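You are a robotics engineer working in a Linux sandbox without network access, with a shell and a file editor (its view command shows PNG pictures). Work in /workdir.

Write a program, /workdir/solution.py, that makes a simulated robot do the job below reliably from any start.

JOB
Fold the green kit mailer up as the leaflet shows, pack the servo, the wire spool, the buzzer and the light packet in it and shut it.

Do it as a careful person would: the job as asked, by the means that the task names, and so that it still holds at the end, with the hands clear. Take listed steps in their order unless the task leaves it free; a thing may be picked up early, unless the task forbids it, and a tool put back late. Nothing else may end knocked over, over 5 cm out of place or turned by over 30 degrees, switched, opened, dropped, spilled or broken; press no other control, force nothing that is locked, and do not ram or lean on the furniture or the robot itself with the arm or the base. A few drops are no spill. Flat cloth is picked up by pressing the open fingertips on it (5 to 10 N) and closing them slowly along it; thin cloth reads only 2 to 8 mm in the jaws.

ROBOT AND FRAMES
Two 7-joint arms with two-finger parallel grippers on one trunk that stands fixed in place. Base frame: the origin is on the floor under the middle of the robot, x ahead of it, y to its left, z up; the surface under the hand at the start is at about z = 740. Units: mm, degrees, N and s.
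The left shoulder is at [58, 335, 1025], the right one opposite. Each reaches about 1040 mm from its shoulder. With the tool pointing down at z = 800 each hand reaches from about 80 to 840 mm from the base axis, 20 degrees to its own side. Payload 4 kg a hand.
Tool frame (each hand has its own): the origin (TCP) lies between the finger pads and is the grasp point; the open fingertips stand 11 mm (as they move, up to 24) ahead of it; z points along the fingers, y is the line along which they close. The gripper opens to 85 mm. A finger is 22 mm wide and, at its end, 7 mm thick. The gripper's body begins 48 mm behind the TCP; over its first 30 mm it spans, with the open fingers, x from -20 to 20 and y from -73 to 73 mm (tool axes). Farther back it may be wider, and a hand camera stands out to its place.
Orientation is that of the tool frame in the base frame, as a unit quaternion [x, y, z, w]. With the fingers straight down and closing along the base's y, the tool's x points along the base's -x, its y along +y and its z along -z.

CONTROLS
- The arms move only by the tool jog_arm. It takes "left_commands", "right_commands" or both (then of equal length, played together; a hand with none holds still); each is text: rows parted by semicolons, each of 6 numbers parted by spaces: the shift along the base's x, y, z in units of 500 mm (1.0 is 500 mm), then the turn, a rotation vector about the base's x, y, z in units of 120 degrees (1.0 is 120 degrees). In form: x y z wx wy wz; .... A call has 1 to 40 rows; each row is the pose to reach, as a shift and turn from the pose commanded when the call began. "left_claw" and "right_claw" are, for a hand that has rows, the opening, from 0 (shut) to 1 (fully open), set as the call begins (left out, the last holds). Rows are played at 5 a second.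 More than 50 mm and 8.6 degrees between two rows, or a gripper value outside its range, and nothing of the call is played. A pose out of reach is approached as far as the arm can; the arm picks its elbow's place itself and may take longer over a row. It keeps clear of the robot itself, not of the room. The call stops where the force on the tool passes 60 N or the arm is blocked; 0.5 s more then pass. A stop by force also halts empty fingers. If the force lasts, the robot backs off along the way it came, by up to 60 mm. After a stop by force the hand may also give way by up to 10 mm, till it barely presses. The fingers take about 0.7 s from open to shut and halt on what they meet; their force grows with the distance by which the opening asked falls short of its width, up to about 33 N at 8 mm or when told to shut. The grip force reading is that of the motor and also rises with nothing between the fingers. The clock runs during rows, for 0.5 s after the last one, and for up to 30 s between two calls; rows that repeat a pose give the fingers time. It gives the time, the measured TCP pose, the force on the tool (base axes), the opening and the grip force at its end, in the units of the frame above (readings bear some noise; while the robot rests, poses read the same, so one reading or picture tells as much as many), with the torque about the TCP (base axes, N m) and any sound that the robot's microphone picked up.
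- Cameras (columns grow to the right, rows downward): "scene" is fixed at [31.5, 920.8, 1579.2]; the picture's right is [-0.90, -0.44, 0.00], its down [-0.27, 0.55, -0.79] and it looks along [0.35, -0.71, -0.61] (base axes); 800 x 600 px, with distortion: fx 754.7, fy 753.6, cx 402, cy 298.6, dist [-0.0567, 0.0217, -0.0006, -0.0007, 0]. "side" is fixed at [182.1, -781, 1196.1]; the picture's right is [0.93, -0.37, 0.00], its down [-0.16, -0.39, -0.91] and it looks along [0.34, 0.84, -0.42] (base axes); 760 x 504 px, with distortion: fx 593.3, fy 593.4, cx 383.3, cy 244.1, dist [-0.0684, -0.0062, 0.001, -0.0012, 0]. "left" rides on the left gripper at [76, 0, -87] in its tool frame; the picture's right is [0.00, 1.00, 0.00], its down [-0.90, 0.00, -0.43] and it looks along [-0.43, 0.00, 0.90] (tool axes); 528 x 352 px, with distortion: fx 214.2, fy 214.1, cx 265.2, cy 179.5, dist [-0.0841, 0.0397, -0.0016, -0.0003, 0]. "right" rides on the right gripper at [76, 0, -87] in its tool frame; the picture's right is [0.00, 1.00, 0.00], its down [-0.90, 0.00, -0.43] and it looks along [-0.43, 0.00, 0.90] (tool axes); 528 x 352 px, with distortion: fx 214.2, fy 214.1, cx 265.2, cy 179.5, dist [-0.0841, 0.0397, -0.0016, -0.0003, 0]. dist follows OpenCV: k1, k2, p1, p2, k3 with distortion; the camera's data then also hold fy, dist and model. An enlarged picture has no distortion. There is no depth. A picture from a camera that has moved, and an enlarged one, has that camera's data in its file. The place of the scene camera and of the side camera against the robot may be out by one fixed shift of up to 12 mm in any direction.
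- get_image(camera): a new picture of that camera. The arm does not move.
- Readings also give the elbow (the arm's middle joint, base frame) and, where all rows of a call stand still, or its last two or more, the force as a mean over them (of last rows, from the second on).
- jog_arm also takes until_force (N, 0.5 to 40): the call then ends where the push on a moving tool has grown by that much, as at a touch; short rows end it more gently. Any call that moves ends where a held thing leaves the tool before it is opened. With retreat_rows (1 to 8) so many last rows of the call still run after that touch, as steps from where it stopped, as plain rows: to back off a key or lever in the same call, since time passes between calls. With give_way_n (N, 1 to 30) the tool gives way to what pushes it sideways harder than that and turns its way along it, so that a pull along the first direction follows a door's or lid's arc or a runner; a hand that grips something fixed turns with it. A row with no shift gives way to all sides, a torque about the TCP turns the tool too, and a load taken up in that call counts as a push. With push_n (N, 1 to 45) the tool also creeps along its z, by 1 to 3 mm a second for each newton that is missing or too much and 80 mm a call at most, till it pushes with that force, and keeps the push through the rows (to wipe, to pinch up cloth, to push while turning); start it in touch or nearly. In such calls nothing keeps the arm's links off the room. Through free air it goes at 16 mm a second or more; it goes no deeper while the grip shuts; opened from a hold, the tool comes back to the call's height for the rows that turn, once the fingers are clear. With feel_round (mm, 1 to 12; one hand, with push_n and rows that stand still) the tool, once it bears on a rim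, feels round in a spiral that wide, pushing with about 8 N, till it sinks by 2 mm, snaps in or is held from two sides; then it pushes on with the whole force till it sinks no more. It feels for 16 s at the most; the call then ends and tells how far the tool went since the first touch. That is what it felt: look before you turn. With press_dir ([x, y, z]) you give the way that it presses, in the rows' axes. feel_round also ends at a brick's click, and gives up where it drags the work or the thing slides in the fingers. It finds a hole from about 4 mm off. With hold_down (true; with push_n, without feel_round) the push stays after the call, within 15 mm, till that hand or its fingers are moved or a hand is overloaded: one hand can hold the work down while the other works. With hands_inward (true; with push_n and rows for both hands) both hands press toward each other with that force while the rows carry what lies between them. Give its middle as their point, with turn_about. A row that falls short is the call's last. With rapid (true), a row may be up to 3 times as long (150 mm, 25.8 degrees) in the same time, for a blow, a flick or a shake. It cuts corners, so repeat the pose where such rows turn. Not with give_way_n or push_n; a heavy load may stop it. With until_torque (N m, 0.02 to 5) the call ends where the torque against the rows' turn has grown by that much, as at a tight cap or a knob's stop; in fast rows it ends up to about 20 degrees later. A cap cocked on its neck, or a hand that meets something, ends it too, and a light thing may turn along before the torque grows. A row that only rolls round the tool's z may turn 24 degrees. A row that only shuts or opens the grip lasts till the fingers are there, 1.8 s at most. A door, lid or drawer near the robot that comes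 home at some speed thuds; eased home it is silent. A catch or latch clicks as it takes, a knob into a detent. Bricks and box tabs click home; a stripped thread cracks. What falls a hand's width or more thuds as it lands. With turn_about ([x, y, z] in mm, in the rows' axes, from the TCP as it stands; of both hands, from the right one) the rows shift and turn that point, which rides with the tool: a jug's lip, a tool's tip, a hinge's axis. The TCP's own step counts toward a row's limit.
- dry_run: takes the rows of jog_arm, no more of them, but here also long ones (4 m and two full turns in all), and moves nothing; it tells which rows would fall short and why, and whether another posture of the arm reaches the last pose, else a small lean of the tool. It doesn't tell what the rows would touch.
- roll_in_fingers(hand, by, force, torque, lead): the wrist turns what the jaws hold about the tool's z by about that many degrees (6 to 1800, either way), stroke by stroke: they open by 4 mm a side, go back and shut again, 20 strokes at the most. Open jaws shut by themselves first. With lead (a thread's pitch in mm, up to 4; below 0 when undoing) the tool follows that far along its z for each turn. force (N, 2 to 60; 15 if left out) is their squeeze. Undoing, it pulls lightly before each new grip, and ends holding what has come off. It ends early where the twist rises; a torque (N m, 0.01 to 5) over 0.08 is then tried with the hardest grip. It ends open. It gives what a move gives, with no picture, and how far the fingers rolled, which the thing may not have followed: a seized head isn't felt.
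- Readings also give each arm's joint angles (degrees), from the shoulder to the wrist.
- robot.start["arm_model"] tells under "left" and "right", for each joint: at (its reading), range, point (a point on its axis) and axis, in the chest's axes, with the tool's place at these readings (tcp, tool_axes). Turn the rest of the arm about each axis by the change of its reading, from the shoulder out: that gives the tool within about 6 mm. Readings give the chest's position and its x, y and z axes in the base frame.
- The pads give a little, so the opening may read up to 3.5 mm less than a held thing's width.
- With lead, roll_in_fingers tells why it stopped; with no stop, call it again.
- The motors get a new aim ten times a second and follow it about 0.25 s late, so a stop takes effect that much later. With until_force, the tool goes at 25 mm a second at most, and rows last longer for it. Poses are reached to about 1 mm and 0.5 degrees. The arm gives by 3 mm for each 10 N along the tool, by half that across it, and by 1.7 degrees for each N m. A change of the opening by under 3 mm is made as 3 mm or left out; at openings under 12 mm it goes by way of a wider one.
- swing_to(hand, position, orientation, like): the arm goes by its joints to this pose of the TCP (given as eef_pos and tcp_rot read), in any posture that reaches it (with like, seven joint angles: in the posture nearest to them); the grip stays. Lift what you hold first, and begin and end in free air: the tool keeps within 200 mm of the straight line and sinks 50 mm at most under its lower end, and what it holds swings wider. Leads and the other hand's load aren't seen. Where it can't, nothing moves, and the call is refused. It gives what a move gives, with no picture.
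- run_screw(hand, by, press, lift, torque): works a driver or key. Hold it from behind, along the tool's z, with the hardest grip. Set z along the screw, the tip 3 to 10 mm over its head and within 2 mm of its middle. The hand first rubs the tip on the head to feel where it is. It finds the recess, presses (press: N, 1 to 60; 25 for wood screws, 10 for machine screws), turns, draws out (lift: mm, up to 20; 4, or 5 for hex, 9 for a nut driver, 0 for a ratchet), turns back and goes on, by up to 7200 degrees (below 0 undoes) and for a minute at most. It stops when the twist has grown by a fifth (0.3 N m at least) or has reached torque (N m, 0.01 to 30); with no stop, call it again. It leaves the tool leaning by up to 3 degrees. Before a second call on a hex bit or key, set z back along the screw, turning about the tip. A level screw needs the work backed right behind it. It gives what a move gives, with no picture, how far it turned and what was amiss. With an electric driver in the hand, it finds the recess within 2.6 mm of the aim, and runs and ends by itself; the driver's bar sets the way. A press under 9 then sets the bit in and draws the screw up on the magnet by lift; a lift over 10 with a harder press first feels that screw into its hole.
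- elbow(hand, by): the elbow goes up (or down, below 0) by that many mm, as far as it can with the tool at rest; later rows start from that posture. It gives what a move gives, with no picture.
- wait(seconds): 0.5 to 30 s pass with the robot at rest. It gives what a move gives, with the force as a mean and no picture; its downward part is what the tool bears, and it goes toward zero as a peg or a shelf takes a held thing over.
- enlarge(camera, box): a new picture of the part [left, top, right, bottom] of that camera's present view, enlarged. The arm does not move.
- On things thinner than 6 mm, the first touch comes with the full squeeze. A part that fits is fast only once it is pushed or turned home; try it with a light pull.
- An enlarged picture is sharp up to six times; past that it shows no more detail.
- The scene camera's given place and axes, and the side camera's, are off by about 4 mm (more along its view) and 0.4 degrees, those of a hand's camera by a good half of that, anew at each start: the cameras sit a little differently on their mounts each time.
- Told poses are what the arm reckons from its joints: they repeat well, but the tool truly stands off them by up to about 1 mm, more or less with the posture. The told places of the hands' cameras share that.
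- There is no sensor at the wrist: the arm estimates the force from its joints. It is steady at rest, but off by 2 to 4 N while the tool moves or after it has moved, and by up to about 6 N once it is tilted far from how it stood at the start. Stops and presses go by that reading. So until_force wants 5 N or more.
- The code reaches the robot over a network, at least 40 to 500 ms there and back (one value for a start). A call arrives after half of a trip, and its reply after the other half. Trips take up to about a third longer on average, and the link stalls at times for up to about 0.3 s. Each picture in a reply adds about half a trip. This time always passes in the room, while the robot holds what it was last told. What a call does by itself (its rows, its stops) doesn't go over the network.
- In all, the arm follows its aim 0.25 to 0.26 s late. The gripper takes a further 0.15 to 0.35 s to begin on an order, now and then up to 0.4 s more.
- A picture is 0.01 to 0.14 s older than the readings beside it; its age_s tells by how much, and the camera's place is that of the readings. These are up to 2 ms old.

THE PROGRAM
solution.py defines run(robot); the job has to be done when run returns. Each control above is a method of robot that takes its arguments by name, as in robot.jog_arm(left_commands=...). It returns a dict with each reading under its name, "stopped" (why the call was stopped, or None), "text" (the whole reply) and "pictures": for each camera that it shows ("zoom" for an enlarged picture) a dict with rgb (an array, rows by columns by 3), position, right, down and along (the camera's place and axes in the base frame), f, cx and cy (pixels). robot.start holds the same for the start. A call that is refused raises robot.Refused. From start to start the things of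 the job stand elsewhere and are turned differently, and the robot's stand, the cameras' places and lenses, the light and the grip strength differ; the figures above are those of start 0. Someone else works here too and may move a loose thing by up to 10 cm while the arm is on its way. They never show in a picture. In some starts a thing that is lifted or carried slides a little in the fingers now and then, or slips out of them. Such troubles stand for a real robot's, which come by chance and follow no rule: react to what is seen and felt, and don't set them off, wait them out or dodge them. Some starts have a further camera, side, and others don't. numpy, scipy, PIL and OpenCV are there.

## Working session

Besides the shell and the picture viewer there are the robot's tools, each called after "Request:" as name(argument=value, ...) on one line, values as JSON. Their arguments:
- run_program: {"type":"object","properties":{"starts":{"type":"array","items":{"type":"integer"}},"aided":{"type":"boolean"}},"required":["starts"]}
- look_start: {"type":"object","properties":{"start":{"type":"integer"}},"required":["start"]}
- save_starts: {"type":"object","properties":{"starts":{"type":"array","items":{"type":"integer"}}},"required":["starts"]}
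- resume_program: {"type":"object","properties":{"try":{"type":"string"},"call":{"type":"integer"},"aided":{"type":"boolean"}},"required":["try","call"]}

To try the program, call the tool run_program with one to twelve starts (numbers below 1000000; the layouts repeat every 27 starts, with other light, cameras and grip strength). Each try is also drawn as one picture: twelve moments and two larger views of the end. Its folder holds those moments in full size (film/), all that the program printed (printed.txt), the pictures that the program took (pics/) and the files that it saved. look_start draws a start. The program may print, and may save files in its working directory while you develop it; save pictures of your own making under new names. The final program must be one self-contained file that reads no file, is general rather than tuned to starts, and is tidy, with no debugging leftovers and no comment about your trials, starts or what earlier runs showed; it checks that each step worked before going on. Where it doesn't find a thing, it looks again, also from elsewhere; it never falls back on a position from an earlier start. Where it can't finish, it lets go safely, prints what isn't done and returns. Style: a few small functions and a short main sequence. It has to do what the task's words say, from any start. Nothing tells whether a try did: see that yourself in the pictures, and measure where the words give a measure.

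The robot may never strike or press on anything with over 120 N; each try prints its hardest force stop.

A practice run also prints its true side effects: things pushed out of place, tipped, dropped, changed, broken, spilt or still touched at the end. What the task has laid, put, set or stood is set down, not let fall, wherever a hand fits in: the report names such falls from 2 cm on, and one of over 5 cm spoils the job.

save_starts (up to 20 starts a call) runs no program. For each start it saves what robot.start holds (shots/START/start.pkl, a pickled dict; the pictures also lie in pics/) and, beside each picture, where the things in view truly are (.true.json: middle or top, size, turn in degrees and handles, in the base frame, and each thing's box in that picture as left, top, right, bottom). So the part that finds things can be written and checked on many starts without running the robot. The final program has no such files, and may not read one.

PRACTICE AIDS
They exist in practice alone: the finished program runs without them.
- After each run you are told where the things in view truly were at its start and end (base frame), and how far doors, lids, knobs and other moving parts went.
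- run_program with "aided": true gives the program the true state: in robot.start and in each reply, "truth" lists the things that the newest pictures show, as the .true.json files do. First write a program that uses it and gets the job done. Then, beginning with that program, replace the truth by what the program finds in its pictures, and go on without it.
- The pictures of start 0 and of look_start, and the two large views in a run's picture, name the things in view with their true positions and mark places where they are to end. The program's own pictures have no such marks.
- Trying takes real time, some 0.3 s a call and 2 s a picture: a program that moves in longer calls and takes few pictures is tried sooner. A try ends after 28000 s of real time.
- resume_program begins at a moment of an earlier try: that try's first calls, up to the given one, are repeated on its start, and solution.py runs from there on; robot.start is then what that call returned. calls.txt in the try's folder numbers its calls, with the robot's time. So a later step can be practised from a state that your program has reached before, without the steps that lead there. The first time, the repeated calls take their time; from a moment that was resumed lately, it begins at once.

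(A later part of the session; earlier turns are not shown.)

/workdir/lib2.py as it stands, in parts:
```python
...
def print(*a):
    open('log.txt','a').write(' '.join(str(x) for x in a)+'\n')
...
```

```bash
cd /workdir && cat src/c_steps.py
```

```text
# ---------------------------------------------------------------- common moves

PARK = vec(-10, 255, 160)                   # beside the box, clear of the raised lid
VIEW = np.r_[PARK, 0, 35, 0]                # there, with the camera on the box
VIEW_POSTURE = [-58, 54, -80, 116, 30, 50, 146]


def travel(hand, pose, gap=None, height=150):
    """Rise, cross over and stop above `pose`."""
    now = hand.pose()
    pose = np.r_[pose, now[len(pose):]]
    over = np.r_[pose[:2], max(height, pose[2]), pose[3:]]
    start = vec(*now[:2], max(over[2], now[2]))
    hand.go(start, start, over, over, pose, gap=gap, fast=True)


def park(*hands, angles=VIEW[3:], gap=None):
    """Go out to the side, and undo any drift of the elbow there."""
    def way(now):
        return vec(now[0], max(PARK[1], now[1]), max(now[2], 60)), PARK, np.r_[PARK, angles]

    hands[0].rig.go({hand: way(hand.pose()) for hand in hands}, gap, fast=True)
    for hand in hands:
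        if angles[0] == 0 and abs(hand.reading('joint angles')[2] - VIEW_POSTURE[2]) > 15:
            hand.swing(VIEW_POSTURE)


def withdraw(hand, distance):
    """Waypoints that draw the hand back along its fingers."""
    now = hand.pose(actual=True)
    along = tool_axes(now[3:])[2]
    return now[:3] - along * 6, now[:3] - along * distance


def press(hand, pose, depth, gap, height=150, swerve=0):
    """Come in along the fingers until they touch at `pose`, then bear down by `depth`.

    Until it is low, the hand stays `swerve` degrees nearer to the robot, away from the lid.
    """
    along = tool_axes(pose[3:])[2]

    def back(distance):
        return np.r_[pose[:3] - along * distance, pose[3:]] - swerve * distance / 70 * vec(2, 0, 0, 0, 0, 1)

    travel(hand, back(70), gap, height)
    if pose[3] <= 180 and hand.reading('joint angles')[2] > -10:
        hand.swing([10, 45, -45, 100, 30, 50, 115 - pose[3]])
    down = np.r_[(along * [0.55, 0.55, 0] - UP) * depth, 0, 0, 0]
    hand.go(back(12), back(2), pose + down / 2, pose + down, pose + down)
    if hand.force() < depth:
        raise Failed('the %s hand found nothing to hold down' % hand.name)


def hold(hand, u, w, angles, gap, depth, height=150, swerve=0):
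    """Pin flat card to the table with the fingertips."""
    x, y, z = tool_axes(angles)
    lift = CARD + abs(x[2]) * 11 + abs(y[2]) * (5 + gap / 2)
    press(hand, np.r_[vec(u, w, lift) + z * shortening(gap), angles], depth, gap, height, swerve)


def insist(hand, tries):
    """Make up for the arm's give, so that the finger really gets to where it was sent."""
    goal = hand.pose()[:3]
    for _ in range(tries):
        missing = goal - hand.pose(actual=True)[:3]
        if np.linalg.norm(missing) < 2 or hand.force() > 32:
            return
        further = hand.pose()[:3] + 0.8 * missing
        hand.go(further, further, step=4)


def slide(rig, x, y, u, w):
    """Slide the blank to (x, y), square to the robot, with a fingertip of each hand on it."""
    hands = rig.hands
    above = vec(u, w, max(hand.pose()[2] for hand in hands), 0, 0, 12)
    rig.go({hand: (above, above, vec(u, w, 30), vec(u, w, 30)) for hand in hands}, gap=0, fast=True)
    rig.go({hand: [vec(u, w, z) for z in (14, 6, -2, -2)] for hand in hands})
    shift, turn = rig.to_box(vec(x, y, TABLE)) * 1.18, -rig.place[2] * 1.18    # the fingers creep on the card
    parts = np.linspace(0, 1, int(max(abs(turn) / 2.5, np.linalg.norm(shift) / 9)) + 2)[1:]

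    def finger(hand, part):
        point = shift * part + about('z', turn * part).apply([u, w * hand.side, -2])
        return np.r_[point * [1, hand.side, 1], hand.side * turn * part]

    rig.go({hand: [finger(hand, part) for part in (*parts, 1)] for hand in hands})
    rig.go({hand: (finger(hand, 1)[:3] + UP * 10, finger(hand, 1)[:3] + UP * 74) for hand in hands})
    rig.place = vec(x, y, 0)
    park(*hands)


def pry(hand, edge, top, rest, preload=9, height=70):
    """Lift a flat panel by its cut edge with one finger pad, so that it stays a little off the table.

    edge(angle, out, up) is the hand's pose at the edge. Returns the table's height as the finger felt it.
    """
    for _ in range(4):
        travel(hand, edge(0, 9, 25), 85, height)
        hand.go(*[edge(0, 9, z) for z in (10, 3, -2, -2)])
        level = hand.pose(actual=True)[2] - edge(0, 0, 0)[2] - 0.5
        hand.go(edge(0, 4, level - 1.5), edge(0, -preload, level - 1.5), edge(0, -preload, level - 4.5),
                edge(0, -preload, level - 4.5), step=4)
        hand.go(*[edge(angle, -preload, level) for angle in np.linspace(0, top, 9)])
        note(hand.rig, 'pried')  #dev
        if np.linalg.norm(hand.give()[:2]) > 1.7:
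            back = [edge(angle, -preload, level) for angle in np.linspace(top, rest, 5)[1:]]
            hand.go(*back, edge(rest, 0, level), edge(rest, 10, level))
            return level
        hand.go(edge(top, 5, 15))
        preload += 1
    raise Failed('a panel could not be lifted off the table')


# ---------------------------------------------------------------- front and back walls

def past_upright(angle):
    """Where a fingertip, level with the hinge's axis at 0, bears on a wall that is bent past upright."""
    reach = np.interp(angle, (90, 125, 158), (51, 56, 48))
    return HINGE + reach * cos(angle) + CARD / 2 * sin(angle) + 11, reach * sin(angle) - CARD / 2 * cos(angle)


def overbend(hand, on_wall):
    """Bend a wall far enough that it springs back to upright."""
    hand.go(*[on_wall(angle) for angle in (90, 100, 110, 120, 130, 137, 143, 149, 153, 153)])
    insist(hand, 3)
    note(hand.rig, 'overbent')  #dev
    hand.rig.wait(5)
    hand.go(*[on_wall(angle) for angle in (145, 130, 115, 100, 90, 80)])


def raise_front(rig):
    holder, hand, w = rig.left, rig.right, 25
    hold(holder, 14, 15, (180, 0, 25), 85, 17)
    see(hand)

    def edge(angle, out, up):
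        point = vec(-HINGE - (WALL + out) * cos(angle), w, (WALL + out) * sin(angle) + up)
        return pad_at(point, (90, 0, -2.5), 85, -AHEAD)

    def under(angle):
        return vec(-HINGE - (WALL - 3) * cos(angle) - 12.4, w, max(3, WALL * sin(angle) - 12))

    def on_wall(angle):
        u, z = past_upright(angle)
        return vec(-u, w, z)

    hand.go(vec(-80, 200, 130, 90, 0, 0), fast=True)
    pry(hand, edge, 35, 12)
    hand.go(edge(12, 10, 40), vec(-142, w, 45, 0, 0, -8), gap=0)
    hand.go(vec(-140, w, 3), *[under(angle) for angle in (13, 20, 28, 36, 45, 55, 65, 77, 90)], step=12)
    overbend(hand, on_wall)
    hand.go(vec(-95, w, 55), vec(-95, w, 100), vec(-70, 200, 130))
    park(hand)
    holder.go(*withdraw(holder, 130))


def lift_lid(rig):
    """Raise the back wall by the lid's wing, with the wing's far edge between the open fingers."""
    holder, hand = rig.left, rig.right
    hold(holder, -8, -15, (0, 0, -12), 85, 16, height=125)
    see(hand)

    def wing(angle, out, up, deep=0, sag=None):
        slope = angle + (np.interp(angle, (0, 30, 90, 130), (0, 13, 13, 5)) if sag is None else sag)
        u, z = HINGE + WALL * cos(angle) + 92.5 * cos(slope), WALL * sin(angle) + 92.5 * sin(slope) + up
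        deep = deep and np.interp(angle, (9, 40, 90, 125), (deep, 20, 20, 55))
        yaw = np.interp(angle, (0, 35, 80), (110, 106, 90))
        if slope < 90:
            point = vec(u, 114, z - deep) + vec(sin(yaw), -cos(yaw), 0) * out
        else:
            point = vec(u - deep * cos(slope), np.interp(angle, (90, 125), (114, 104)), z - deep * sin(slope))
        return pad_at(point, (yaw, np.interp(angle, (40, 80), (0.9, 15)), 2.4), 85, AHEAD)

    def fork(angle, sag=None, out=None):
        return wing(angle, np.interp(angle, (25, 55), (-4, 0)) if out is None else out, level, 15, sag)

    hand.go(vec(120, 230, 130, 110, 0, 0), fast=True)
    level = pry(hand, wing, 35, 9, preload=6, height=100)
    hand.go(fork(9, 0, 8), fork(9, 0, 1), fork(9, 0), fork(9, 0),
            *[fork(angle, min(13, (angle - 9) * 0.8)) for angle in range(12, 41, 4)],
            *[fork(angle) for angle in range(45, 71, 5)])
    note(rig, '70')  #dev
    lowered = [fork(60, 10), fork(50, 6), fork(42, 3), fork(34, 0)]
    hand.go(*lowered, fork(34, 0, 5))
    holder.go(*withdraw(holder, 90), vec(-30, 100, 100), vec(-20, 203, 100, 0, 0, 0))
    hold(holder, 0, 203, (270, 8, 0), 60, 16, height=100)
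    note(rig, 'switched')  #dev
    hand.go(*lowered[::-1], *[fork(angle) for angle in (70, 78, 86, 94, 102, 110, 118, 126, 133, 133)])
    note(rig, '133')  #dev
    hand.go(*[fork(angle) for angle in (120, 108, 96, 84, 72, 62)], wing(62, 0, 50), vec(150, 230, 200))


def raise_back(rig):
    holder, hand = rig.left, rig.right
    lift_lid(rig)
    park(hand, gap=0)
    see(hand)

    def on_wall(angle):
        u, z = past_upright(angle)
        return vec(u, 30, z, 180, 0, np.interp(angle, (95, 135), (24, 8)))

    hand.go(vec(165, 240, 130, 180, 0, 24), fast=True)
    hand.go(vec(165, 30, 55), vec(130, 30, 50), vec(100, 30, 50), on_wall(80))
    overbend(hand, on_wall)
    hand.go(vec(110, 30, 55), vec(120, 260, 80))
    holder.go(*withdraw(holder, 110))
    park(*rig.hands)


# ---------------------------------------------------------------- ears and side walls

def hold_floor(hand):
    park(hand, angles=(270, 12, -6), gap=0)
    hold(hand, -9, 50, (270, 12, 0), 0, 14, height=100, swerve=6)


def let_go(hand):
    """Take the holding hand away, tilted clear of the lid."""
    now = hand.pose(actual=True)
    along = tool_axes(now[3:])[2]
    hand.go(now[:3] - along * 6, *[now - np.r_[along * distance + AHEAD * 12, 0, 0, 6] for distance in (60, 105)])
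    park(hand)


def sweep(hand, hinge, end, start, top, dwell):
    """Push a panel that swings on an upright crease from `start` to `top` degrees with a leaning finger."""
    def finger(angle, out=0):
        along, normal = vec(-end * sin(angle), cos(angle), 0), vec(end * cos(angle), sin(angle), 0)
        standoff = CARD / 2 + out + abs(normal[0]) * 11 + abs(normal[1]) * 4.2
        tilt = np.interp(angle, (90, 150), (0, -8)) if hinge[2] > WALL else 0
        return np.r_[hinge + along * np.interp(angle, (45, 100), (41, 36)) + normal * standoff, 0, 56, tilt]

    first = finger(start, 8)
    behind = first + [end * 28, 25, 5, 0, 0, 0]
    clear = behind + [0, 60, 50, 0, 0, 0]
    hand.go(vec(hand.pose()[0], *clear[1:]), clear, gap=0, fast=True)
    hand.go(behind, first, *[finger(angle) for angle in np.arange(start, top, 12)], finger(top))
    note(hand.rig, 'swept')  #dev
    hand.rig.wait(dwell)
    away = finger(60)[:3] + [0, 75, 50]
    hand.go(*[finger(angle) for angle in np.arange(top - 15, 60, -15)], finger(60), away)


def fold_ears(hand):
    see(hand)
    for end in (-1, 1):
        sweep(hand, vec(end * 58.5, 95, 21), end, -42, 147, 3)
    park(hand)


def raise_side(hand):
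    """Pry the inner wall off the table, get a finger under it and swing the side up."""
    see(hand)

    def edge(angle, out, up):
        return pad_at(vec(0, 165 + (WALL + out) * cos(angle), (WALL + out) * sin(angle) + up), (0, 2.5, 0), 85, OUT)

    def under(w, z, tilt=0):
        return pad_at(vec(0, w, z), (0, 45, tilt), 85, OUT)

    def arc(angle):
        reach = np.interp(angle, (60, 112), (109, 104))
        return under(98.5 + reach * cos(angle), 1.4 + reach * sin(angle), np.interp(angle, (30, 70), (0, -8)))

    pry(hand, edge, 42, 15, preload=7, height=100)
    hand.go(edge(15, 14, 10), under(245, 25), under(240, 7), under(226, 7), under(217, 7), under(208, 8))
    hand.go(*[arc(angle) for angle in (*range(8, 49, 6), *range(49, 113, 7))])
    note(hand.rig, 'side')  #dev
    hand.go(*[arc(angle) for angle in range(105, 41, -9)], under(215, 110), under(235, 120))
    park(hand)


def roll_side(hand):
    """Curl the inner wall over with the inner finger, squeeze it upright and drag it down till its tabs click."""
    rig = hand.rig

    def over(w, z):
        return pad_at(vec(0, w, z), (0, 45, -8), 62, -OUT)

    def astride(z, lean, gap, tilt=-8):
        return pad_at(vec(0, 100.5, z), (0, lean, tilt), gap, OUT)

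    curl = (44, 37, 57), (41.6, 28, 52), (38, 18, 47), (35, 8, 42), (30, 2, 36), (26, 0, 30), (26, 0, 22)
    clicks = rig.clicks
    for _ in range(3):
        see(hand)
        hand.go(over(200, 130), over(200, 110), over(190, 88), gap=62)
        hand.go(over(150, 90), over(130, 98), over(110, 103), over(88, 104), over(68, 99), astride(47, 45, 62), step=12)
        for z, lean, gap in curl:
            hand.go(astride(z, lean, gap), astride(z, lean, gap), gap=gap)
        hand.go(*[astride(26, 0, 10)] * 5, gap=0)
        note(rig, 'squeezed')  #dev
        hand.go(astride(11, 0, 10), step=3)
        for _ in range(4):
            if rig.clicks < clicks + 2:
                hand.go(*[astride(10, 0, 10, tilt) for tilt in (-11, -14, -11, -8, -5, -2, -5, -8)])
                note(rig, 'dragged')  #dev
        hand.go(astride(25, 0, 10), step=5)
        hand.go(*[hand.pose()] * 4, gap=35)
        hand.go(*withdraw(hand, 75))
        if rig.clicks < clicks + 2:
            hand.go(*[vec(0, 94, 90)] * 4, gap=0)
            hand.go(vec(0, 94, 70), *[vec(0, 94, 58)] * 3, step=4)
            note(rig, 'topped')  #dev
            hand.go(vec(0, 94, 110))
        park(hand)
        if rig.clicks > clicks:
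            return
    raise Failed('the %s side wall does not click home' % hand.name)


def fold_sides(rig):
    left, right = rig.hands
    for holder, steps in ((left, [fold_ears]), (right, [fold_ears, raise_side]),
                          (left, [raise_side, roll_side]), (right, [roll_side])):
        hold_floor(holder)
        for step in steps:
            step(rig.other(holder))
        let_go(holder)


# ---------------------------------------------------------------- packing

PARTS = {   # width between the jaws, height, place in the box (u, v), tilt that clears the lid
    'servo': (41, 19, (24, -31), -17),
    'wire spool': (48, 20, (24, 29), -17),
    'buzzer': (42, 17, (-22, 37), -4),
    'light packet': (70, 18, (-23, -27), -4),
}


def grip_pose(hand, point, yaw, tilt):
    """Pose with the jaws along `yaw` and the hand tilted about that line."""
    angles = (about('z', yaw) * about('y', tilt)).as_euler('zyx', degrees=True)
    return np.r_[point, yaw + (angles[0] - yaw + 180) % 360 - 180, -angles[2], angles[1]]


def grasp(hand, name, tilt):
    """Close the fingers on a part where it is last seen. Returns the pose of the grasp, or None on a miss."""
    width = PARTS[name][0]
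    low = 4 + 11 * sin(-tilt) - shortening(width)
    place, yaw = locate(hand, name)
    for _ in range(3):
        grip = grip_pose(hand, vec(*place[:2], low), yaw, tilt)
        travel(hand, grip + np.r_[UP * 55, 0, 0, 0], width + 22, 100)
        expected, (place, yaw) = place, locate(hand, name)
        if np.linalg.norm(place - expected) < 15:
            break
    grip = grip_pose(hand, vec(*place[:2], low), yaw, tilt)
    hand.go(grip + np.r_[UP * 40, 0, 0, 0], grip[:3] + UP * 20, grip, grip)
    hand.go(*[grip] * 4, gap=width - 14)
    if width - 6 < hand.gap() < width + 16:
        return grip
    hand.go(grip, grip, grip[:3] + UP * 100, gap=width + 22)
    return None


def carry(hand, name, target, tilt, rim=0):
    """Pick a part up and set it down at `target` with the jaws along w. Returns whether it got there.

    The part travels low, and rises only to pass a `rim` of that height.
    """
    grip = grasp(hand, name, tilt)
    if grip is None:
        return False
    held, low, high = hand.gap(), 38, max(38, rim + 12)
    end = grip_pose(hand, vec(*target[:2], grip[2] + target[2] + 0.3), 0, tilt)
    over = vec(*(end[:3] - tool_axes(end[3:])[2] * (20 if rim else 0))[:2], high)
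    way = [np.r_[over, end[3:]]]
    if rim:
        way = [np.r_[over[0], max(grip[1], 220), low, end[3:]], vec(over[0], 185, low), vec(over[0], 165, high), over]
    kept = hand.go(grip[:3] + UP * 10, vec(*grip[:2], low), *way, over, carrying=True)
    kept = kept and hand.gap() > held - 5 and hand.go(end[:3] + UP * 25, end[:3] + UP * 8, end, end, carrying=True)
    hand.go(*[hand.pose()] * 3, gap=held + 9)
    now = hand.pose()
    hand.go(now[:3] + UP * 25, vec(*(over if kept else now)[:2], max(100, now[2] + 25)))
    note(hand.rig, name)  #dev
    return kept


def pack(rig):
    for name, (_, _, (u, v), tilt) in PARTS.items():
        hand = rig.left if rig.to_box(rig.parts[name])[1] > 0 else rig.right
        for _ in range(3):
            see(hand)
            done = carry(hand, name, vec(u, v * hand.side, CARD), tilt, 66)
            park(hand)
            if done:
                break


# ---------------------------------------------------------------- the lid

def pinch_front(hand):
    """Take hold of the front wall, so that the box cannot turn."""
    grip = vec(-HINGE - 1.5, 4, 38, 90, 10, 0)
    hand.go(np.r_[PARK, grip[3:]], grip + [0, 20, 122, 0, 0, 0], gap=30, fast=True)
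    hand.go(grip[:3] + [0, 8, 45], grip, grip)
    hand.go(*[grip] * 4, gap=0)
    hand.go(*[grip[:3] - UP * 6] * 2)


def hold_rim(hand):
    """Press on top of a side wall with the inner finger, leaving the way free for the lid."""
    press(hand, pad_at(vec(-15, 97, 66), (0, 30, 0), 85, -OUT), 13, 85, 130)


def lid_point(rig, lean, along=LID):
    """A point on the lid when it leans forward of upright by `lean`."""
    back = rig.angles['back']
    return vec(HINGE + WALL * cos(back) - along * sin(lean), 0, CARD / 2 + WALL * sin(back) + along * cos(lean))


def lid_lean(rig):
    return rig.angles['back'] + rig.angles['lid'] - 90


def fold_wing(hand):
    rig = hand.rig
    see(hand)
    sweep(hand, lid_point(rig, lid_lean(rig), 46) + OUT * 86.5, 1, -8, 168, 4)
    park(hand)


def crease_flap(hand):
    """Pinch the tuck flap from above and bend it forward."""
    rig = hand.rig
    see(hand)
    start = lid_lean(rig)

    def pinch(lean, flap, along=21):
        return np.r_[lid_point(rig, lean) + vec(-along * sin(flap), 20, along * cos(flap)), 90, 0, -flap]

    high = pinch(start, start, 85)
    hand.go(vec(*PARK[:2], high[2]), np.r_[high[0], 200, high[2:]], high, high, gap=45, fast=True)
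    hand.go(pinch(start, start, 45), pinch(start, start))
    hand.go(*[pinch(start, start)] * 4, gap=0)
    bend = [pinch(start + (-18 - start) * part, start + (62 - start) * part) for part in np.linspace(0, 1, 12)]
    hand.go(*bend)
    note(rig, 'creased')  #dev
    hand.go(*[pinch(-18 + 12 * part, 62 - 24 * part) for part in np.linspace(0, 1, 4)])
    clear = pinch(-6, 38, 85)
    hand.go(*[pinch(-6, 38)] * 3, clear, np.r_[clear[:5], 0], gap=45)
    park(hand)


def shut_lid(hand):
    """Steer the flap in behind the front wall with one finger; the other finger then presses the lid home."""
    rig, gap, w = hand.rig, 50, 20
    see(hand)
    lean, flap = lid_lean(rig), 41

    def on_flap(lean, flap, out=0):
        heading = lean + flap
        tilt = np.interp(heading, (35, 105, 140, 165), (15, 0, -12, -16))
        normal = vec(cos(heading), 0, sin(heading))
        out += CARD / 2 + 7 * max(0, sin(90 - tilt - heading))
        point = lid_point(rig, lean) + 38 * vec(-sin(heading), 0, cos(heading)) + normal * out + OUT * w
        return pad_at(point, (90, 0, tilt), gap, -AHEAD)

    def on_lid(lean, along, tilt):
        point = lid_point(rig, lean, along) + vec(cos(lean), 0, sin(lean)) * CARD / 2 + OUT * w
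        return pad_at(point, (90, 0, tilt), gap, AHEAD)

    high = on_flap(lean, flap, 10) + np.r_[UP * 50, 0, 0, 0]
    hand.go(vec(*PARK[:2], high[2]), np.r_[high[0], 200, high[2:]], high, high, gap=gap, fast=True)
    hand.go(on_flap(lean, flap, 10), on_flap(lean, flap), on_flap(lean + 8, 60), on_flap(18, 84), step=8)
    note(rig, 'shutting')  #dev
    for angles in (34, 100), (46, 109), (53, 112), (59, 111), (64, 108):
        firm = on_flap(*angles) - np.r_[hand.give()[0], np.zeros(5)]
        hand.go(firm, firm, step=6)
        note(rig, 'shutting')  #dev
    peek(rig)  #dev
    hand.go(on_lid(70, 66, -10), on_lid(78, 78, 0), step=5)
    note(rig, 'entered')  #dev
    hand.go(on_lid(85, 84, 0), on_lid(95, 85, 0), on_lid(95, 85, 0), step=5)
    note(rig, 'pressed')  #dev
    peek(rig)  #dev
    rig.wait(10)
    hand.go(*withdraw(hand, 30))
    note(rig, 'free')  #dev
    peek(rig)  #dev
    hand.go(*withdraw(hand, 90))
    park(hand)


def close_box(rig):
    for holder in (rig.right, rig.left):
        see(holder)
        pinch_front(holder)
        fold_wing(rig.other(holder))
        holder.go(*[holder.pose()] * 3, gap=30)
        holder.go(*withdraw(holder, 140))
        park(holder)
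    see(rig.left)
    hold_rim(rig.left)
    crease_flap(rig.right)
    peek(rig)  #dev
    shut_lid(rig.right)
    let_go(rig.left)
```

```bash
cd /workdir && cat src/dev.py src/aided.py build.sh fake.py; cat items.py | head -40
```

```text
import pickle
KEYS = {'front wall':'front','back wall':'back','lid':'lid','tuck flap':'flap'}
def log(*a): open('log.txt','a').write(' '.join(str(x) for x in a)+'\n')
def trace(rig, rows, stopped):
    import sys
    f=sys._getframe(2)
    while f.f_code.co_name=='go': f=f.f_back
    extra=[l for l in rig.reply['text'].split('\n') if not l.startswith(('left_','right_','chest','time_s')) and 'joints allow' not in l and 'stops so far' not in l and l.strip()]
    big=any(np.linalg.norm(h.give())>3 and h.force()<4 for h in rows)
    log('!' if extra or big else '.','%.0f'%rig.reply['time_s'],f.f_code.co_name,*['%s %s F%s e%s g%.0f j%s'%(h.name[0],' '.join('%.1f'%x if i<3 else '%.0f'%x for i,x in enumerate(h.pose(True))),
        np.round(rig.turn.inv().apply(h.reading('force'))*[1,h.side,1]).astype(int),np.round(h.give(),1),h.gap(),np.round(h.reading('joint angles')).astype(int)) for h in rows],*[e[:200] for e in extra])
TRUTH={'ang':{}, 'items':{}, 'box':None}
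def note(rig, name='', reply=None):
    o=[]; fresh={}
    for t in (reply or rig.reply).get('truth') or []:
        n=t['name']
        if n=='green kit mailer': TRUTH['box']=fresh['box']=t; o.insert(0,'box %d %d yaw %d'%(*t['centre'][:2],t['yaw']+90)+(' tilt %d'%t['tilt'] if t['tilt'] else ''))
        elif n.startswith('green') and 'now' in t:
            k=''.join(w[0] for w in n.split()[3:]).upper(); TRUTH['ang'][k]=fresh[k]=t['now']
            if abs(t['now'])>2: o.append('%s %.0f'%(k,t['now']))
        elif n in PARTS:
            TRUTH['items'][n]=fresh[n]=t
            p=rig.to_box(t['centre'])
            if abs(p[1])<120 or n==name: o.append('%s(%d %d %d)'%(n[:3],*p))
    log('T','%.0f'%rig.reply['time_s'],name,':','; '.join(o)); return fresh
COUNT=[0]
def keep(rig, name, reply, key):
    COUNT[0]+=1; p=dict(reply['pictures'][key]); fresh=note(rig,name,reply); n='s%02d_%s'%(COUNT[0],name.replace(' ','_'))
    cv2.imwrite(n+'.png',p['rgb'][:,:,::-1])
    pickle.dump(dict(pic=p,truth=fresh,ang=dict(TRUTH['ang']),place=rig.place.copy(),angles=dict(getattr(rig,'angles',{})),tool={h.name:(h.measured()[0],h.measured()[1].as_matrix(),h.gap()) for h in rig.hands}),open(n+'.pkl','wb'))
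def peek(rig, name='peek'):
    cam='side' if 'side' in CAMS else 'scene'; p=CAMS[cam]
    d=rig.to_base(vec(0,0,70))-p['position']; z=d@p['along']; u=p['cx']+p['f']*(d@p['right'])/z; v=p['cy']+p['f']*(d@p['down'])/z; w=190*p['f']/z; H,W=p['rgb'].shape[:2]
    keep(rig,name,rig.robot.enlarge(camera=cam,box=[int(max(0,u-w)),int(max(0,v-w*H/W)),int(min(W,u+w)),int(min(H,v+w*H/W))]),'zoom')
CAMS={}
def adopt(rig):
    t=TRUTH['box']; rig.place=vec(*t['centre'][:2],t['yaw']+90); a=TRUTH['ang']
    rig.angles={'back':a.get('BW',0),'lid':a.get('L',0),'flap':a.get('TF',0)}
    rig.parts={n:vec(*t['centre']) for n,t in TRUTH['items'].items()}
def see(hand,name='see'):
    keep(hand.rig,name+'_'+hand.name[0],hand.rig.robot.get_image(camera=hand.name),hand.name)
    if name=='see': adopt(hand.rig)
def locate(hand,name):
    rig=hand.rig
    t=TRUTH['items'][name]; p=rig.to_box(t['centre'])*[1,hand.side,1]
    if np.linalg.norm(hand.pose()[:2]-p[:2])>60: travel(hand,vec(p[0],p[1],130,0,0,0),85,130)
    see(hand,'over '+name)
    t=TRUTH['items'][name]; p=rig.to_box(t['centre'])*[1,hand.side,1]
    if name in ('wire spool','buzzer'): return p,0
    yaw=(hand.side*(t['yaw']-rig.place[2])+90+30)%180-30
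    return p,yaw
def ready(rig):
    for hand in rig.hands:
        if hand.reading('joint angles')[6] < 0:
            rig.reply=rig.robot.swing_to(hand=hand.name,position=[480,260*hand.side,1020],orientation=[0,1,0,0],like=ELBOW_OUT)
            hand.aim=hand.measured(); trace(rig,[hand],None)
    rig.place=vec(400,0,0)
    rig.go({h:(vec(60,170,330,0,0,0),) for h in rig.hands},gap=0,fast=True)
    for h in rig.hands: see(h,'start')
    adopt(rig)
def clear(rig,x):
    keepplace=rig.place
    for name in PARTS:
        p=rig.parts[name]; hand=rig.left if p[1]>0 else rig.right
        rig.place=vec(450,0,0)
        q=rig.to_box(p)*[1,hand.side,1]
        yaw=0 if name in ('wire spool','buzzer') else (hand.side*TRUTH['items'][name]['yaw']+90+30)%180-30
        if abs(p[1])<(320 if p[0]<560 else 230) or not hand.reaches(grip_pose(hand,q*[1,1,0],yaw,PARTS[name][3])):
            tilt=next((t for t in (0,14,-14,24,-24) if hand.reaches(grip_pose(hand,q*[1,1,0],yaw,t))),0)
            spots=[vec(sx,hand.side*sy,749) for sy in (355,440) for sx in (480,570)]
            spots=[s for s in spots if all(np.linalg.norm(s-q)>90 for n,q in rig.parts.items() if n!=name)]
            s=min(spots,key=lambda s:np.linalg.norm(s-p))
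            for _ in range(3):
                if carry(hand,name,vec(s[0]-450,abs(s[1]),0),tilt): break
            rig.parts[name]=s; TRUTH['items'][name]=dict(TRUTH['items'][name],centre=list(s))
    rig.place=keepplace
def run(robot):
    rig=Rig(robot); CAMS.update(robot.start['pictures']); note(rig,'start')
    ready(rig); x=float(np.clip(rig.place[0]+10-1.3*abs(rig.place[2]),325,415))
    clear(rig,x)
    for _ in range(3):
        slide(rig,x,0,0,150)
        for h in rig.hands: see(h)
        if abs(rig.place[0]-x)<15 and abs(rig.place[1])<15 and abs(rig.place[2])<4: break
    raise_front(rig); raise_back(rig)
    see(rig.left)
    if rig.place[0]<430: slide(rig,450,0,-12,195); see(rig.left)
    fold_sides(rig); peek(rig)
    pack(rig); peek(rig)
    close_box(rig); rig.wait(3); peek(rig); see(rig.left); see(rig.right)
cd /workdir; cat "$@" > solution.py; python3 -m pyflakes solution.py 2>/dev/null | head; python3 -c "import ast;ast.parse(open('solution.py').read())"; date
# kinematic stand-in: catches exceptions and row-limit violations without the simulator
import sys,pickle,json,glob,numpy as np,os
from scipy.spatial.transform import Rotation as R
class Fake:
    class Refused(Exception): pass
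    def __init__(s,n):
        s.start=pickle.load(open(f'/workdir/shots/{n}/start.pkl','rb')); T={}
        for f in glob.glob(f'/workdir/shots/{n}/pics/*.true.json'):
            for t in json.load(open(f))['things']: T[t['name']]=t
        s.start['truth']=list(T.values()); s.st=dict(s.start); s.st.update(stopped=None,text='click click'); s.calls=0
        for h in ('left','right'): s.st[h+'_force']=[0,0,40]
    def jog_arm(s,rapid=False,**k):
        n=0
        for h in ('left','right'):
            if h+'_commands' not in k: continue
            rows=np.array([[float(x) for x in r.split()] for r in k[h+'_commands'].split(';')]); n=len(rows); assert n<=40
            p0=np.zeros(3); r0=R.identity()
            for r in rows:
                p=r[:3]*500; q=R.from_rotvec(r[3:]*120,degrees=True); m=3 if rapid else 1
                assert np.linalg.norm(p-p0)<=50*m and np.degrees((q*r0.inv()).magnitude())<=8.6*m,(h,p-p0,np.degrees((q*r0.inv()).magnitude()))
                p0,r0=p,q
            s.true=getattr(s,'true',{}); base=s.true.get(h,np.array(s.st[h+'_eef_pos']))+p0; s.true[h]=base
            s.st[h+'_eef_pos']=list(base+[2,0,0]); s.st[h+'_tcp_rot']=list((r0*R.from_quat(s.st[h+'_tcp_rot'])).as_quat())
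            if h+'_claw' in k: assert 0<=k[h+'_claw']<=1; s.st[h+'_finger_gap']=85*k[h+'_claw']
        s.st['time_s']+=n*0.2+0.8; s.calls+=1; return dict(s.st)
    def wait(s,seconds): assert 0.5<=seconds<=30; s.st['time_s']+=seconds; return dict(s.st)
    def get_image(s,camera): return dict(s.st)
    def enlarge(s,camera,box): return dict(s.st,pictures={'zoom':s.start['pictures'][camera]})
    def swing_to(s,hand,position,orientation,like): s.st[hand+'_eef_pos']=position; return dict(s.st)
if __name__=='__main__':
    os.system('rm -rf /tmp/fk; mkdir /tmp/fk'); os.chdir('/tmp/fk'); sys.path.insert(0,'/workdir'); import solution
    f=Fake(int(sys.argv[1])); solution.run(f); print(f.st['time_s'],f.calls)
import json,glob,numpy as np
for s in range(27):
    T={}
    for f in glob.glob(f'shots/{s}/pics/*.true.json'):
        d=json.load(open(f)); d=d if isinstance(d,list) else d.get('things',d)
        for t in d: T[t['name']]=t
    o=[]
    for n in ('green kit mailer','servo','wire spool','buzzer','light packet'):
        t=T.get(n)
        o.append('%s(%d,%d,%d)'%(n[:3],*t['centre'][:2],t.get('yaw',0)) if t else '-')
    print(s,' '.join(o))
```

```bash
cd /workdir && python3 items.py; ls runs | tail -20; ls runs/044_start0; cat gshape.py | head -40; cat m2.py; cat ortho.py; cat cams7.py | cut -c1-300; cat exp.py; cat ed.py
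```

```text
0 gre(407,42,-91) ser(498,348,148) wir(597,232,51) buz(467,-369,72) lig(706,-250,-162)
1 gre(321,-24,-64) ser(312,317,172) wir(492,276,-35) buz(459,-379,-138) lig(334,-411,178)
2 gre(413,53,-94) ser(568,396,-136) wir(555,276,125) buz(602,-167,133) lig(415,-247,-45)
3 gre(353,-69,-78) ser(443,199,46) wir(573,167,-162) buz(468,-345,-88) lig(287,-415,111)
4 gre(327,8,-84) ser(617,330,-37) wir(484,236,-162) buz(580,-191,-55) lig(456,-225,168)
5 gre(406,92,-73) ser(579,380,-178) wir(644,305,148) buz(618,-76,148) lig(495,-228,-58)
6 gre(449,9,-116) ser(594,271,-177) wir(617,391,46) buz(610,-266,90) lig(374,-277,-44)
7 gre(362,75,-94) ser(482,383,-99) wir(525,263,125) buz(394,-276,-99) lig(525,-252,5)
8 gre(405,-1,-67) ser(439,254,-139) wir(591,285,-120) buz(670,-338,-159) lig(618,-181,-6)
9 gre(452,-45,-65) ser(556,279,-121) wir(466,256,56) buz(662,-185,149) lig(395,-298,77)
10 gre(435,109,-83) ser(545,367,-69) wir(637,439,120) buz(600,-153,13) lig(700,-192,-94)
11 gre(489,33,-101) ser(632,261,-104) wir(445,339,-16) buz(656,-347,-4) lig(583,-242,-9)
12 gre(398,58,-103) ser(615,233,99) wir(707,226,-161) buz(545,-271,-15) lig(433,-435,167)
13 gre(397,135,-55) ser(500,412,-111) wir(376,378,20) buz(496,-224,-34) lig(552,-138,-62)
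14 gre(409,-39,-70) ser(549,329,139) wir(484,199,64) buz(595,-292,-168) lig(345,-289,68)
15 gre(446,33,-119) ser(585,407,-78) wir(697,259,170) buz(714,-351,9) lig(372,-341,-91)
16 gre(320,157,-80) ser(471,472,153) wir(604,334,78) buz(420,-128,-170) lig(279,-240,-5)
17 gre(352,-18,-106) ser(504,345,13) wir(349,268,29) buz(576,-229,-65) lig(383,-336,-97)
18 gre(370,1,-117) ser(420,344,56) wir(602,359,-164) buz(611,-355,66) lig(497,-268,146)
19 gre(311,53,-74) ser(404,365,163) wir(510,294,137) buz(338,-268,-65) lig(513,-177,-16)
20 gre(320,-31,-80) ser(419,325,137) wir(403,245,87) buz(477,-311,-17) lig(586,-235,16)
21 gre(352,9,-94) ser(385,313,52) wir(552,303,-97) buz(523,-250,-92) lig(384,-303,-77)
22 gre(352,72,-111) ser(407,387,-40) wir(582,264,-17) buz(500,-290,38) lig(618,-210,161)
23 gre(318,-18,-111) ser(575,197,-4) wir(296,299,-121) buz(328,-304,166) lig(446,-396,-147)
24 gre(317,10,-89) ser(415,286,97) wir(531,265,-140) buz(606,-196,93) lig(487,-267,116)
25 gre(422,-55,-124) ser(569,264,14) wir(592,187,178) buz(451,-317,-102) lig(406,-520,150)
26 gre(404,3,-61) ser(472,264,-29) wir(606,259,-7) buz(425,-317,151) lig(667,-195,-107)
038_start7
039_start24
040_start0
040_start13
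040_start24
040_start7
041_start0
042_start0
042_start13
042_start24
042_start7
043_start0
043_start1
043_start23
043_start7
044_start0
044_start1
044_start23
044_start7
045_start7
calls.txt
film
film.png
log.txt
pics
printed.txt
s01_start_l.pkl
s01_start_l.png
s02_start_r.pkl
s02_start_r.png
s03_see_l.pkl
s03_see_l.png
s04_see_r.pkl
s04_see_r.png
s05_see_r.pkl
s05_see_r.png
s06_see_r.pkl
s06_see_r.png
s07_see_r.pkl
s07_see_r.png
s08_see_l.pkl
s08_see_l.png
s09_see_l.pkl
s09_see_l.png
s10_see_r.pkl
s10_see_r.png
s11_see_l.pkl
s11_see_l.png
s12_see_l.pkl
s12_see_l.png
s13_see_r.pkl
s13_see_r.png
s14_see_r.pkl
s14_see_r.png
s15_see_l.pkl
s15_see_l.png
s16_peek.pkl
s16_peek.png
s17_see_l.pkl
s17_see_l.png
s18_over_servo_l.pkl
s18_over_servo_l.png
s19_over_servo_l.pkl
s19_over_servo_l.png
s20_see_l.pkl
s20_see_l.png
s21_over_wire_spool_l.pkl
s21_over_wire_spool_l.png
s22_over_wire_spool_l.pkl
s22_over_wire_spool_l.png
s23_see_r.pkl
s23_see_r.png
s24_over_buzzer_r.pkl
s24_over_buzzer_r.png
s25_over_buzzer_r.pkl
s25_over_buzzer_r.png
s26_see_r.pkl
s26_see_r.png
s27_over_light_packet_r.pkl
s27_over_light_packet_r.png
s28_over_light_packet_r.pkl
s28_over_light_packet_r.png
s29_peek.pkl
s29_peek.png
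s30_see_r.pkl
s30_see_r.png
s31_see_l.pkl
s31_see_l.png
s32_see_l.pkl
s32_see_l.png
s33_see_r.pkl
s33_see_r.png
s34_see_l.pkl
s34_see_l.png
s35_see_r.pkl
s35_see_r.png
s36_peek.pkl
s36_peek.png
s37_see_r.pkl
s37_see_r.png
s38_peek.pkl
s38_peek.png
s39_peek.pkl
s39_peek.png
s40_peek.pkl
s40_peek.png
s41_see_l.pkl
s41_see_l.png
s42_see_r.pkl
s42_see_r.png
solution.py
import pickle,cv2,numpy as np,sys
def proj(p,P):
    d=P-np.array(p['position']); z=d@np.array(p['along']); x=d@np.array(p['right'])/z; y=d@np.array(p['down'])/z
    k=p.get('dist',[0]*5); r=x*x+y*y; s=1+k[0]*r+k[1]*r*r
    return p['cx']+p['f']*(x*s+2*k[2]*x*y+k[3]*(r+2*x*x)), p['cy']+p.get('fy',p['f'])*(y*s+k[2]*(r+2*y*y)+2*k[3]*x*y)
out=[]
for f,h in (('runs/043_start1/s14_see_r.pkl','left'),('runs/043_start1/s15_see_l.pkl','right')):
    d=pickle.load(open(f,'rb')); p=d['pic']; pos,R,g=d['tool'][h]
    zz,yy=np.meshgrid(np.arange(-10,180,0.25),np.arange(-80,80,0.25))
    P=pos+R[:,2]*(24-zz[...,None])+R[:,1]*yy[...,None]
    u,v=proj(p,P); im=cv2.remap(p['rgb'],u.astype('f4'),v.astype('f4'),cv2.INTER_CUBIC); im=np.clip(255*(im/255.)**0.5,0,255).astype('u1')[:,:,::-1].copy()
    for z in range(0,180,20): cv2.line(im,(4*(z+10),0),(4*(z+10),640),(255,255,0),1); cv2.putText(im,str(z),(4*(z+10),12),0,0.4,(0,0,255))
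    for y in range(-60,80,20): cv2.line(im,(0,4*(y+80)),(760,4*(y+80)),(255,255,0),1); cv2.putText(im,str(y),(0,4*(y+80)),0,0.4,(0,0,255))
    out.append(im)
cv2.imwrite('pics/m.png',np.hstack(out))
import sys,cv2,numpy as np,glob
cols=int(sys.argv[1]); w=int(sys.argv[2]); fs=[f for p in sys.argv[3:] for f in sorted(glob.glob(p))]
ims=[]
for f in fs:
    im=cv2.imread(f); im=cv2.resize(im,(w,int(w*im.shape[0]/im.shape[1])),interpolation=cv2.INTER_AREA if im.shape[1]>w else cv2.INTER_CUBIC)
    cv2.putText(im,f.replace('runs/','')[-40:],(3,12),0,0.4,(0,0,255),1); ims.append(im)
h=max(i.shape[0] for i in ims); ims=[np.pad(i,((0,h-i.shape[0]),(0,0),(0,0))) for i in ims]
while len(ims)%cols: ims.append(np.zeros_like(ims[0]))
cv2.imwrite('pics/m.png',np.vstack([np.hstack(ims[i:i+cols]) for i in range(0,len(ims),cols)])); print(len(fs))
import numpy as np, cv2, pickle
def project(p,P):
    d=P-np.array(p['position']); z=d@np.array(p['along']); x=d@np.array(p['right'])/z; y=d@np.array(p['down'])/z
    if p.get('dist') is not None:
        k1,k2,p1,p2,k3=p['dist']; r2=x*x+y*y; g=1+k1*r2+k2*r2**2+k3*r2**3
        x,y=x*g+2*p1*x*y+p2*(r2+2*x*x), y*g+p1*(r2+2*y*y)+2*p2*x*y
    u=p['f']*x+p['cx']; v=p.get('fy',p['f'])*y+p['cy']
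    u=np.where(z>1,u,-1e4)
    return np.stack([u,v],-1)
def ortho(p,c,yaw,xr,yr,z,s):
    # image: rows = -x (far at top), cols = -y (left at left)
    xs=np.arange(xr[1],xr[0],-1/s); ys=np.arange(yr[1],yr[0],-1/s)
    X,Y=np.meshgrid(xs,ys,indexing='ij'); a=np.radians(yaw)
    P=np.stack([c[0]+X*np.cos(a)-Y*np.sin(a),c[1]+X*np.sin(a)+Y*np.cos(a),X*0+z],-1)
    uv=project(p,P).astype(np.float32)
    return cv2.remap(p['rgb'],uv[...,0],uv[...,1],cv2.INTER_CUBIC)
def grid(im,xr,yr,s,step=20):
    im=im.copy()
    for x in range(int(np.ceil(xr[0]/step))*step,xr[1],step):
        r=int(round((xr[1]-x)*s)); im[r:r+1,::6]=(255,0,255); cv2.putText(im,str(x),(2,r-2),0,0.35,(255,0,0),1)
    for y in range(int(np.ceil(yr[0]/step))*step,yr[1],step):
        c=int(round((yr[1]-y)*s)); im[::6,c:c+1]=(255,0,255); cv2.putText(im,str(y),(c+1,10),0,0.35,(255,0,0),1)
    return im
CAMS['side']={k:np.array(v) for k,v in {'position': [39.6, -659.3, 1194.3], 'right': [0.884, -0.4675, 0.0], 'down': [-0.2136, -0.404, -0.8895], 'along': [0.4158, 0.7863, -0.457], 'f': 647.2, 'cx': 383.3, 'cy': 244.1}.items()}; CAMS['side']['rgb']=np.zeros((504, 760, 3))
def run(robot):
    rig=Rig(robot); rig.place=vec(453,-8,0)
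    TRUTH['ang'].update(BW=89,L=-2)
    shut_lid(rig.right); let_go(rig.left); rig.wait(5); see(rig.left); see(rig.right); rig.wait(20); see(rig.left)
class Src:
    def __init__(s,f): s.f=f; s.c=open(f).read()
    def sub(s,old,new):
        assert s.c.count(old)==1,(s.c.count(old),old); s.c=s.c.replace(old,new); s.save()
    def block(s,start,end,new):
        i=s.c.index(start); j=s.c.index(end,i+1) if end else len(s.c); s.c=s.c[:i]+new+s.c[j:]; s.save()
    def save(s): open(s.f,'w').write(s.c)
```

```bash
cd /workdir && ls shots/3/pics; python3 -c "
import json
d=json.load(open('shots/3/pics/000_scene.true.json'))
for k,v in d.items():
    if k!='things': print(k,v)
for t in d['things']: print(t)
"; python3 -c "
import pickle
s=pickle.load(open('shots/3/start.pkl','rb'))
print(s.keys())
print({k:(v if k!='rgb' else v.shape) for k,v in s['pictures']['left'].items()})
print({k:(v if k!='rgb' else v.shape) for k,v in s['pictures']['scene'].items()})
"
```

```text
000_left.json
000_left.png
000_left.true.json
000_right.json
000_right.png
000_right.true.json
000_scene.json
000_scene.png
000_scene.true.json
000_side.json
000_side.png
000_side.true.json
time_s 0.0
{'name': 'green kit mailer', 'centre': [353.0, -69.0, 741.0], 'size': [196.0, 113.0, 3.0], 'yaw': -78.0, 'tilt': 0, 'foot_top_z': [740.0, 743.0], 'box': [371, 300, 482, 402]}
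{'name': 'servo', 'centre': [443.0, 199.0, 749.0], 'size': [54.0, 43.0, 19.0], 'yaw': 46.0, 'tilt': 0, 'foot_top_z': [740.0, 759.0], 'box': [365, 478, 406, 524]}
{'name': 'green kit mailer inside', 'top': [357.0, -68.0, 743.0], 'size': [152.0, 86.0], 'yaw': -78.0}
{'name': 'wire spool', 'centre': [573.0, 167.0, 750.0], 'size': [48.0, 48.0, 20.0], 'yaw': -162.0, 'tilt': 0, 'foot_top_z': [740.0, 760.0], 'box': [265, 471, 305, 513]}
{'name': 'buzzer', 'centre': [468.0, -345.0, 748.0], 'size': [42.0, 42.0, 17.0], 'yaw': -88.0, 'tilt': 0, 'foot_top_z': [740.0, 757.0], 'box': [330, 239, 351, 259]}
{'name': 'light packet', 'centre': [287.0, -415.0, 749.0], 'size': [70.0, 45.0, 18.0], 'yaw': 111.0, 'tilt': 0, 'foot_top_z': [740.0, 758.0], 'box': [409, 205, 446, 235]}
{'name': 'green kit mailer left back ear', 'centre': [412.0, 67.0, 741.0], 'handles': [[404.0, 85.0, 741.0]], 'moves': 'turns', 'axis': [0.98, 0.21, 0.0], 'pivot': [419.0, 43.0, 741.0], 'now': 0.0, 'shut_open': [90.0, 0.0], 'box': [373, 400, 422, 437]}
{'name': 'green kit mailer left lid wing', 'centre': [500.0, 76.0, 741.0], 'handles': [[506.0, 101.0, 741.0]], 'moves': 'turns', 'axis': [0.98, 0.21, 0.0], 'pivot': [503.0, 53.0, 741.0], 'now': 0.0, 'shut_open': [90.0, 0.0], 'box': [301, 408, 369, 455]}
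{'name': 'green kit mailer right inner wall', 'centre': [395.0, -263.0, 741.0], 'handles': [[400.0, -286.0, 741.0]], 'moves': 'turns', 'axis': [-0.98, -0.21, 0.0], 'pivot': [389.0, -233.0, 741.0], 'now': 0.0, 'shut_open': [90.0, 0.0], 'box': [353, 259, 416, 287]}
{'name': 'green kit mailer right wall top', 'centre': [388.0, -230.0, 741.0], 'moves': 'turns', 'axis': [-0.98, -0.21, 0.0], 'pivot': [387.0, -226.0, 741.0], 'now': 0.0, 'shut_open': [90.0, 0.0], 'box': [388, 277, 418, 286]}
{'name': 'green kit mailer left wall top', 'centre': [318.0, 92.0, 741.0], 'moves': 'turns', 'axis': [0.98, 0.21, 0.0], 'pivot': [319.0, 89.0, 741.0], 'now': 0.0, 'shut_open': [90.0, 0.0], 'box': [431, 412, 501, 439]}
{'name': 'green kit mailer left outer wall', 'centre': [325.0, 58.0, 741.0], 'moves': 'turns', 'axis': [0.98, 0.21, 0.0], 'pivot': [332.0, 27.0, 741.0], 'now': -0.0, 'shut_open': [90.0, 0.0], 'box': [413, 381, 502, 436]}
{'name': 'green kit mailer left inner wall', 'centre': [310.0, 126.0, 741.0], 'handles': [[306.0, 149.0, 741.0]], 'moves': 'turns', 'axis': [0.98, 0.21, 0.0], 'pivot': [317.0, 96.0, 741.0], 'now': 0.0, 'shut_open': [90.0, 0.0], 'box': [433, 415, 520, 474]}
{'name': 'green kit mailer right back ear', 'centre': [463.0, -167.0, 741.0], 'handles': [[463.0, -187.0, 741.0]], 'moves': 'turns', 'axis': [-0.98, -0.21, 0.0], 'pivot': [460.0, -142.0, 741.0], 'now': 0.0, 'shut_open': [90.0, 0.0], 'box': [334, 299, 370, 326]}
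{'name': 'green kit mailer back wall', 'centre': [439.0, -50.0, 741.0], 'moves': 'turns', 'axis': [0.21, -0.98, 0.0], 'pivot': [408.0, -57.0, 741.0], 'now': -0.0, 'shut_open': [90.0, 0.0], 'box': [336, 317, 412, 412]}
{'name': 'green kit mailer lid', 'centre': [523.0, -32.0, 741.0], 'moves': 'turns', 'axis': [0.21, -0.98, 0.0], 'pivot': [470.0, -43.0, 741.0], 'now': -0.0, 'shut_open': [90.0, 0.0], 'box': [272, 329, 370, 431]}
dict_keys(['stopped', 'text', 'time_s', 'left_eef_pos', 'left_tcp_rot', 'left_force', 'left_torque', 'left_finger_gap', 'left_grip_force', 'left_joint angles', 'left_elbow', 'right_eef_pos', 'right_tcp_rot', 'right_force', 'right_torque', 'right_finger_gap', 'right_grip_force', 'right_joint angles', 'right_elbow', 'chest position', 'chest axes', 'pictures', 'arm_model'])
{'position': array([ 369.6,  112. , 1136.6]), 'right': array([ 3.3e-03,  1.0e+00, -1.0e-04]), 'down': array([ 0.9027, -0.0029,  0.4303]), 'along': array([ 0.4303, -0.0015, -0.9027]), 'f': 214.2, 'cx': 265.2, 'cy': 179.5, 'fy': 214.1, 'dist': array([-0.0841,  0.0397, -0.0016, -0.0003,  0.    ]), 'model': 'radial', 'age_s': 0.098, 'rgb': (352, 528, 3)}
{'position': array([ 480.2,  579.8, 1433.4]), 'right': array([-0.9904,  0.138 ,  0.    ]), 'down': array([ 0.0912,  0.6551, -0.7501]), 'along': array([-0.1035, -0.7429, -0.6614]), 'f': 590.3, 'cx': 402.0, 'cy': 298.6, 'fy': 589.4, 'dist': array([-0.0567,  0.0217, -0.0006, -0.0007,  0.    ]), 'model': 'radial', 'age_s': 0.109, 'rgb': (600, 800, 3)}
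```

```bash
cd /workdir && python3 m2.py 4 480 runs/044_start23/s0[1-9]*.png runs/044_start23/s1[0-6]*.png
```

```text
16
```

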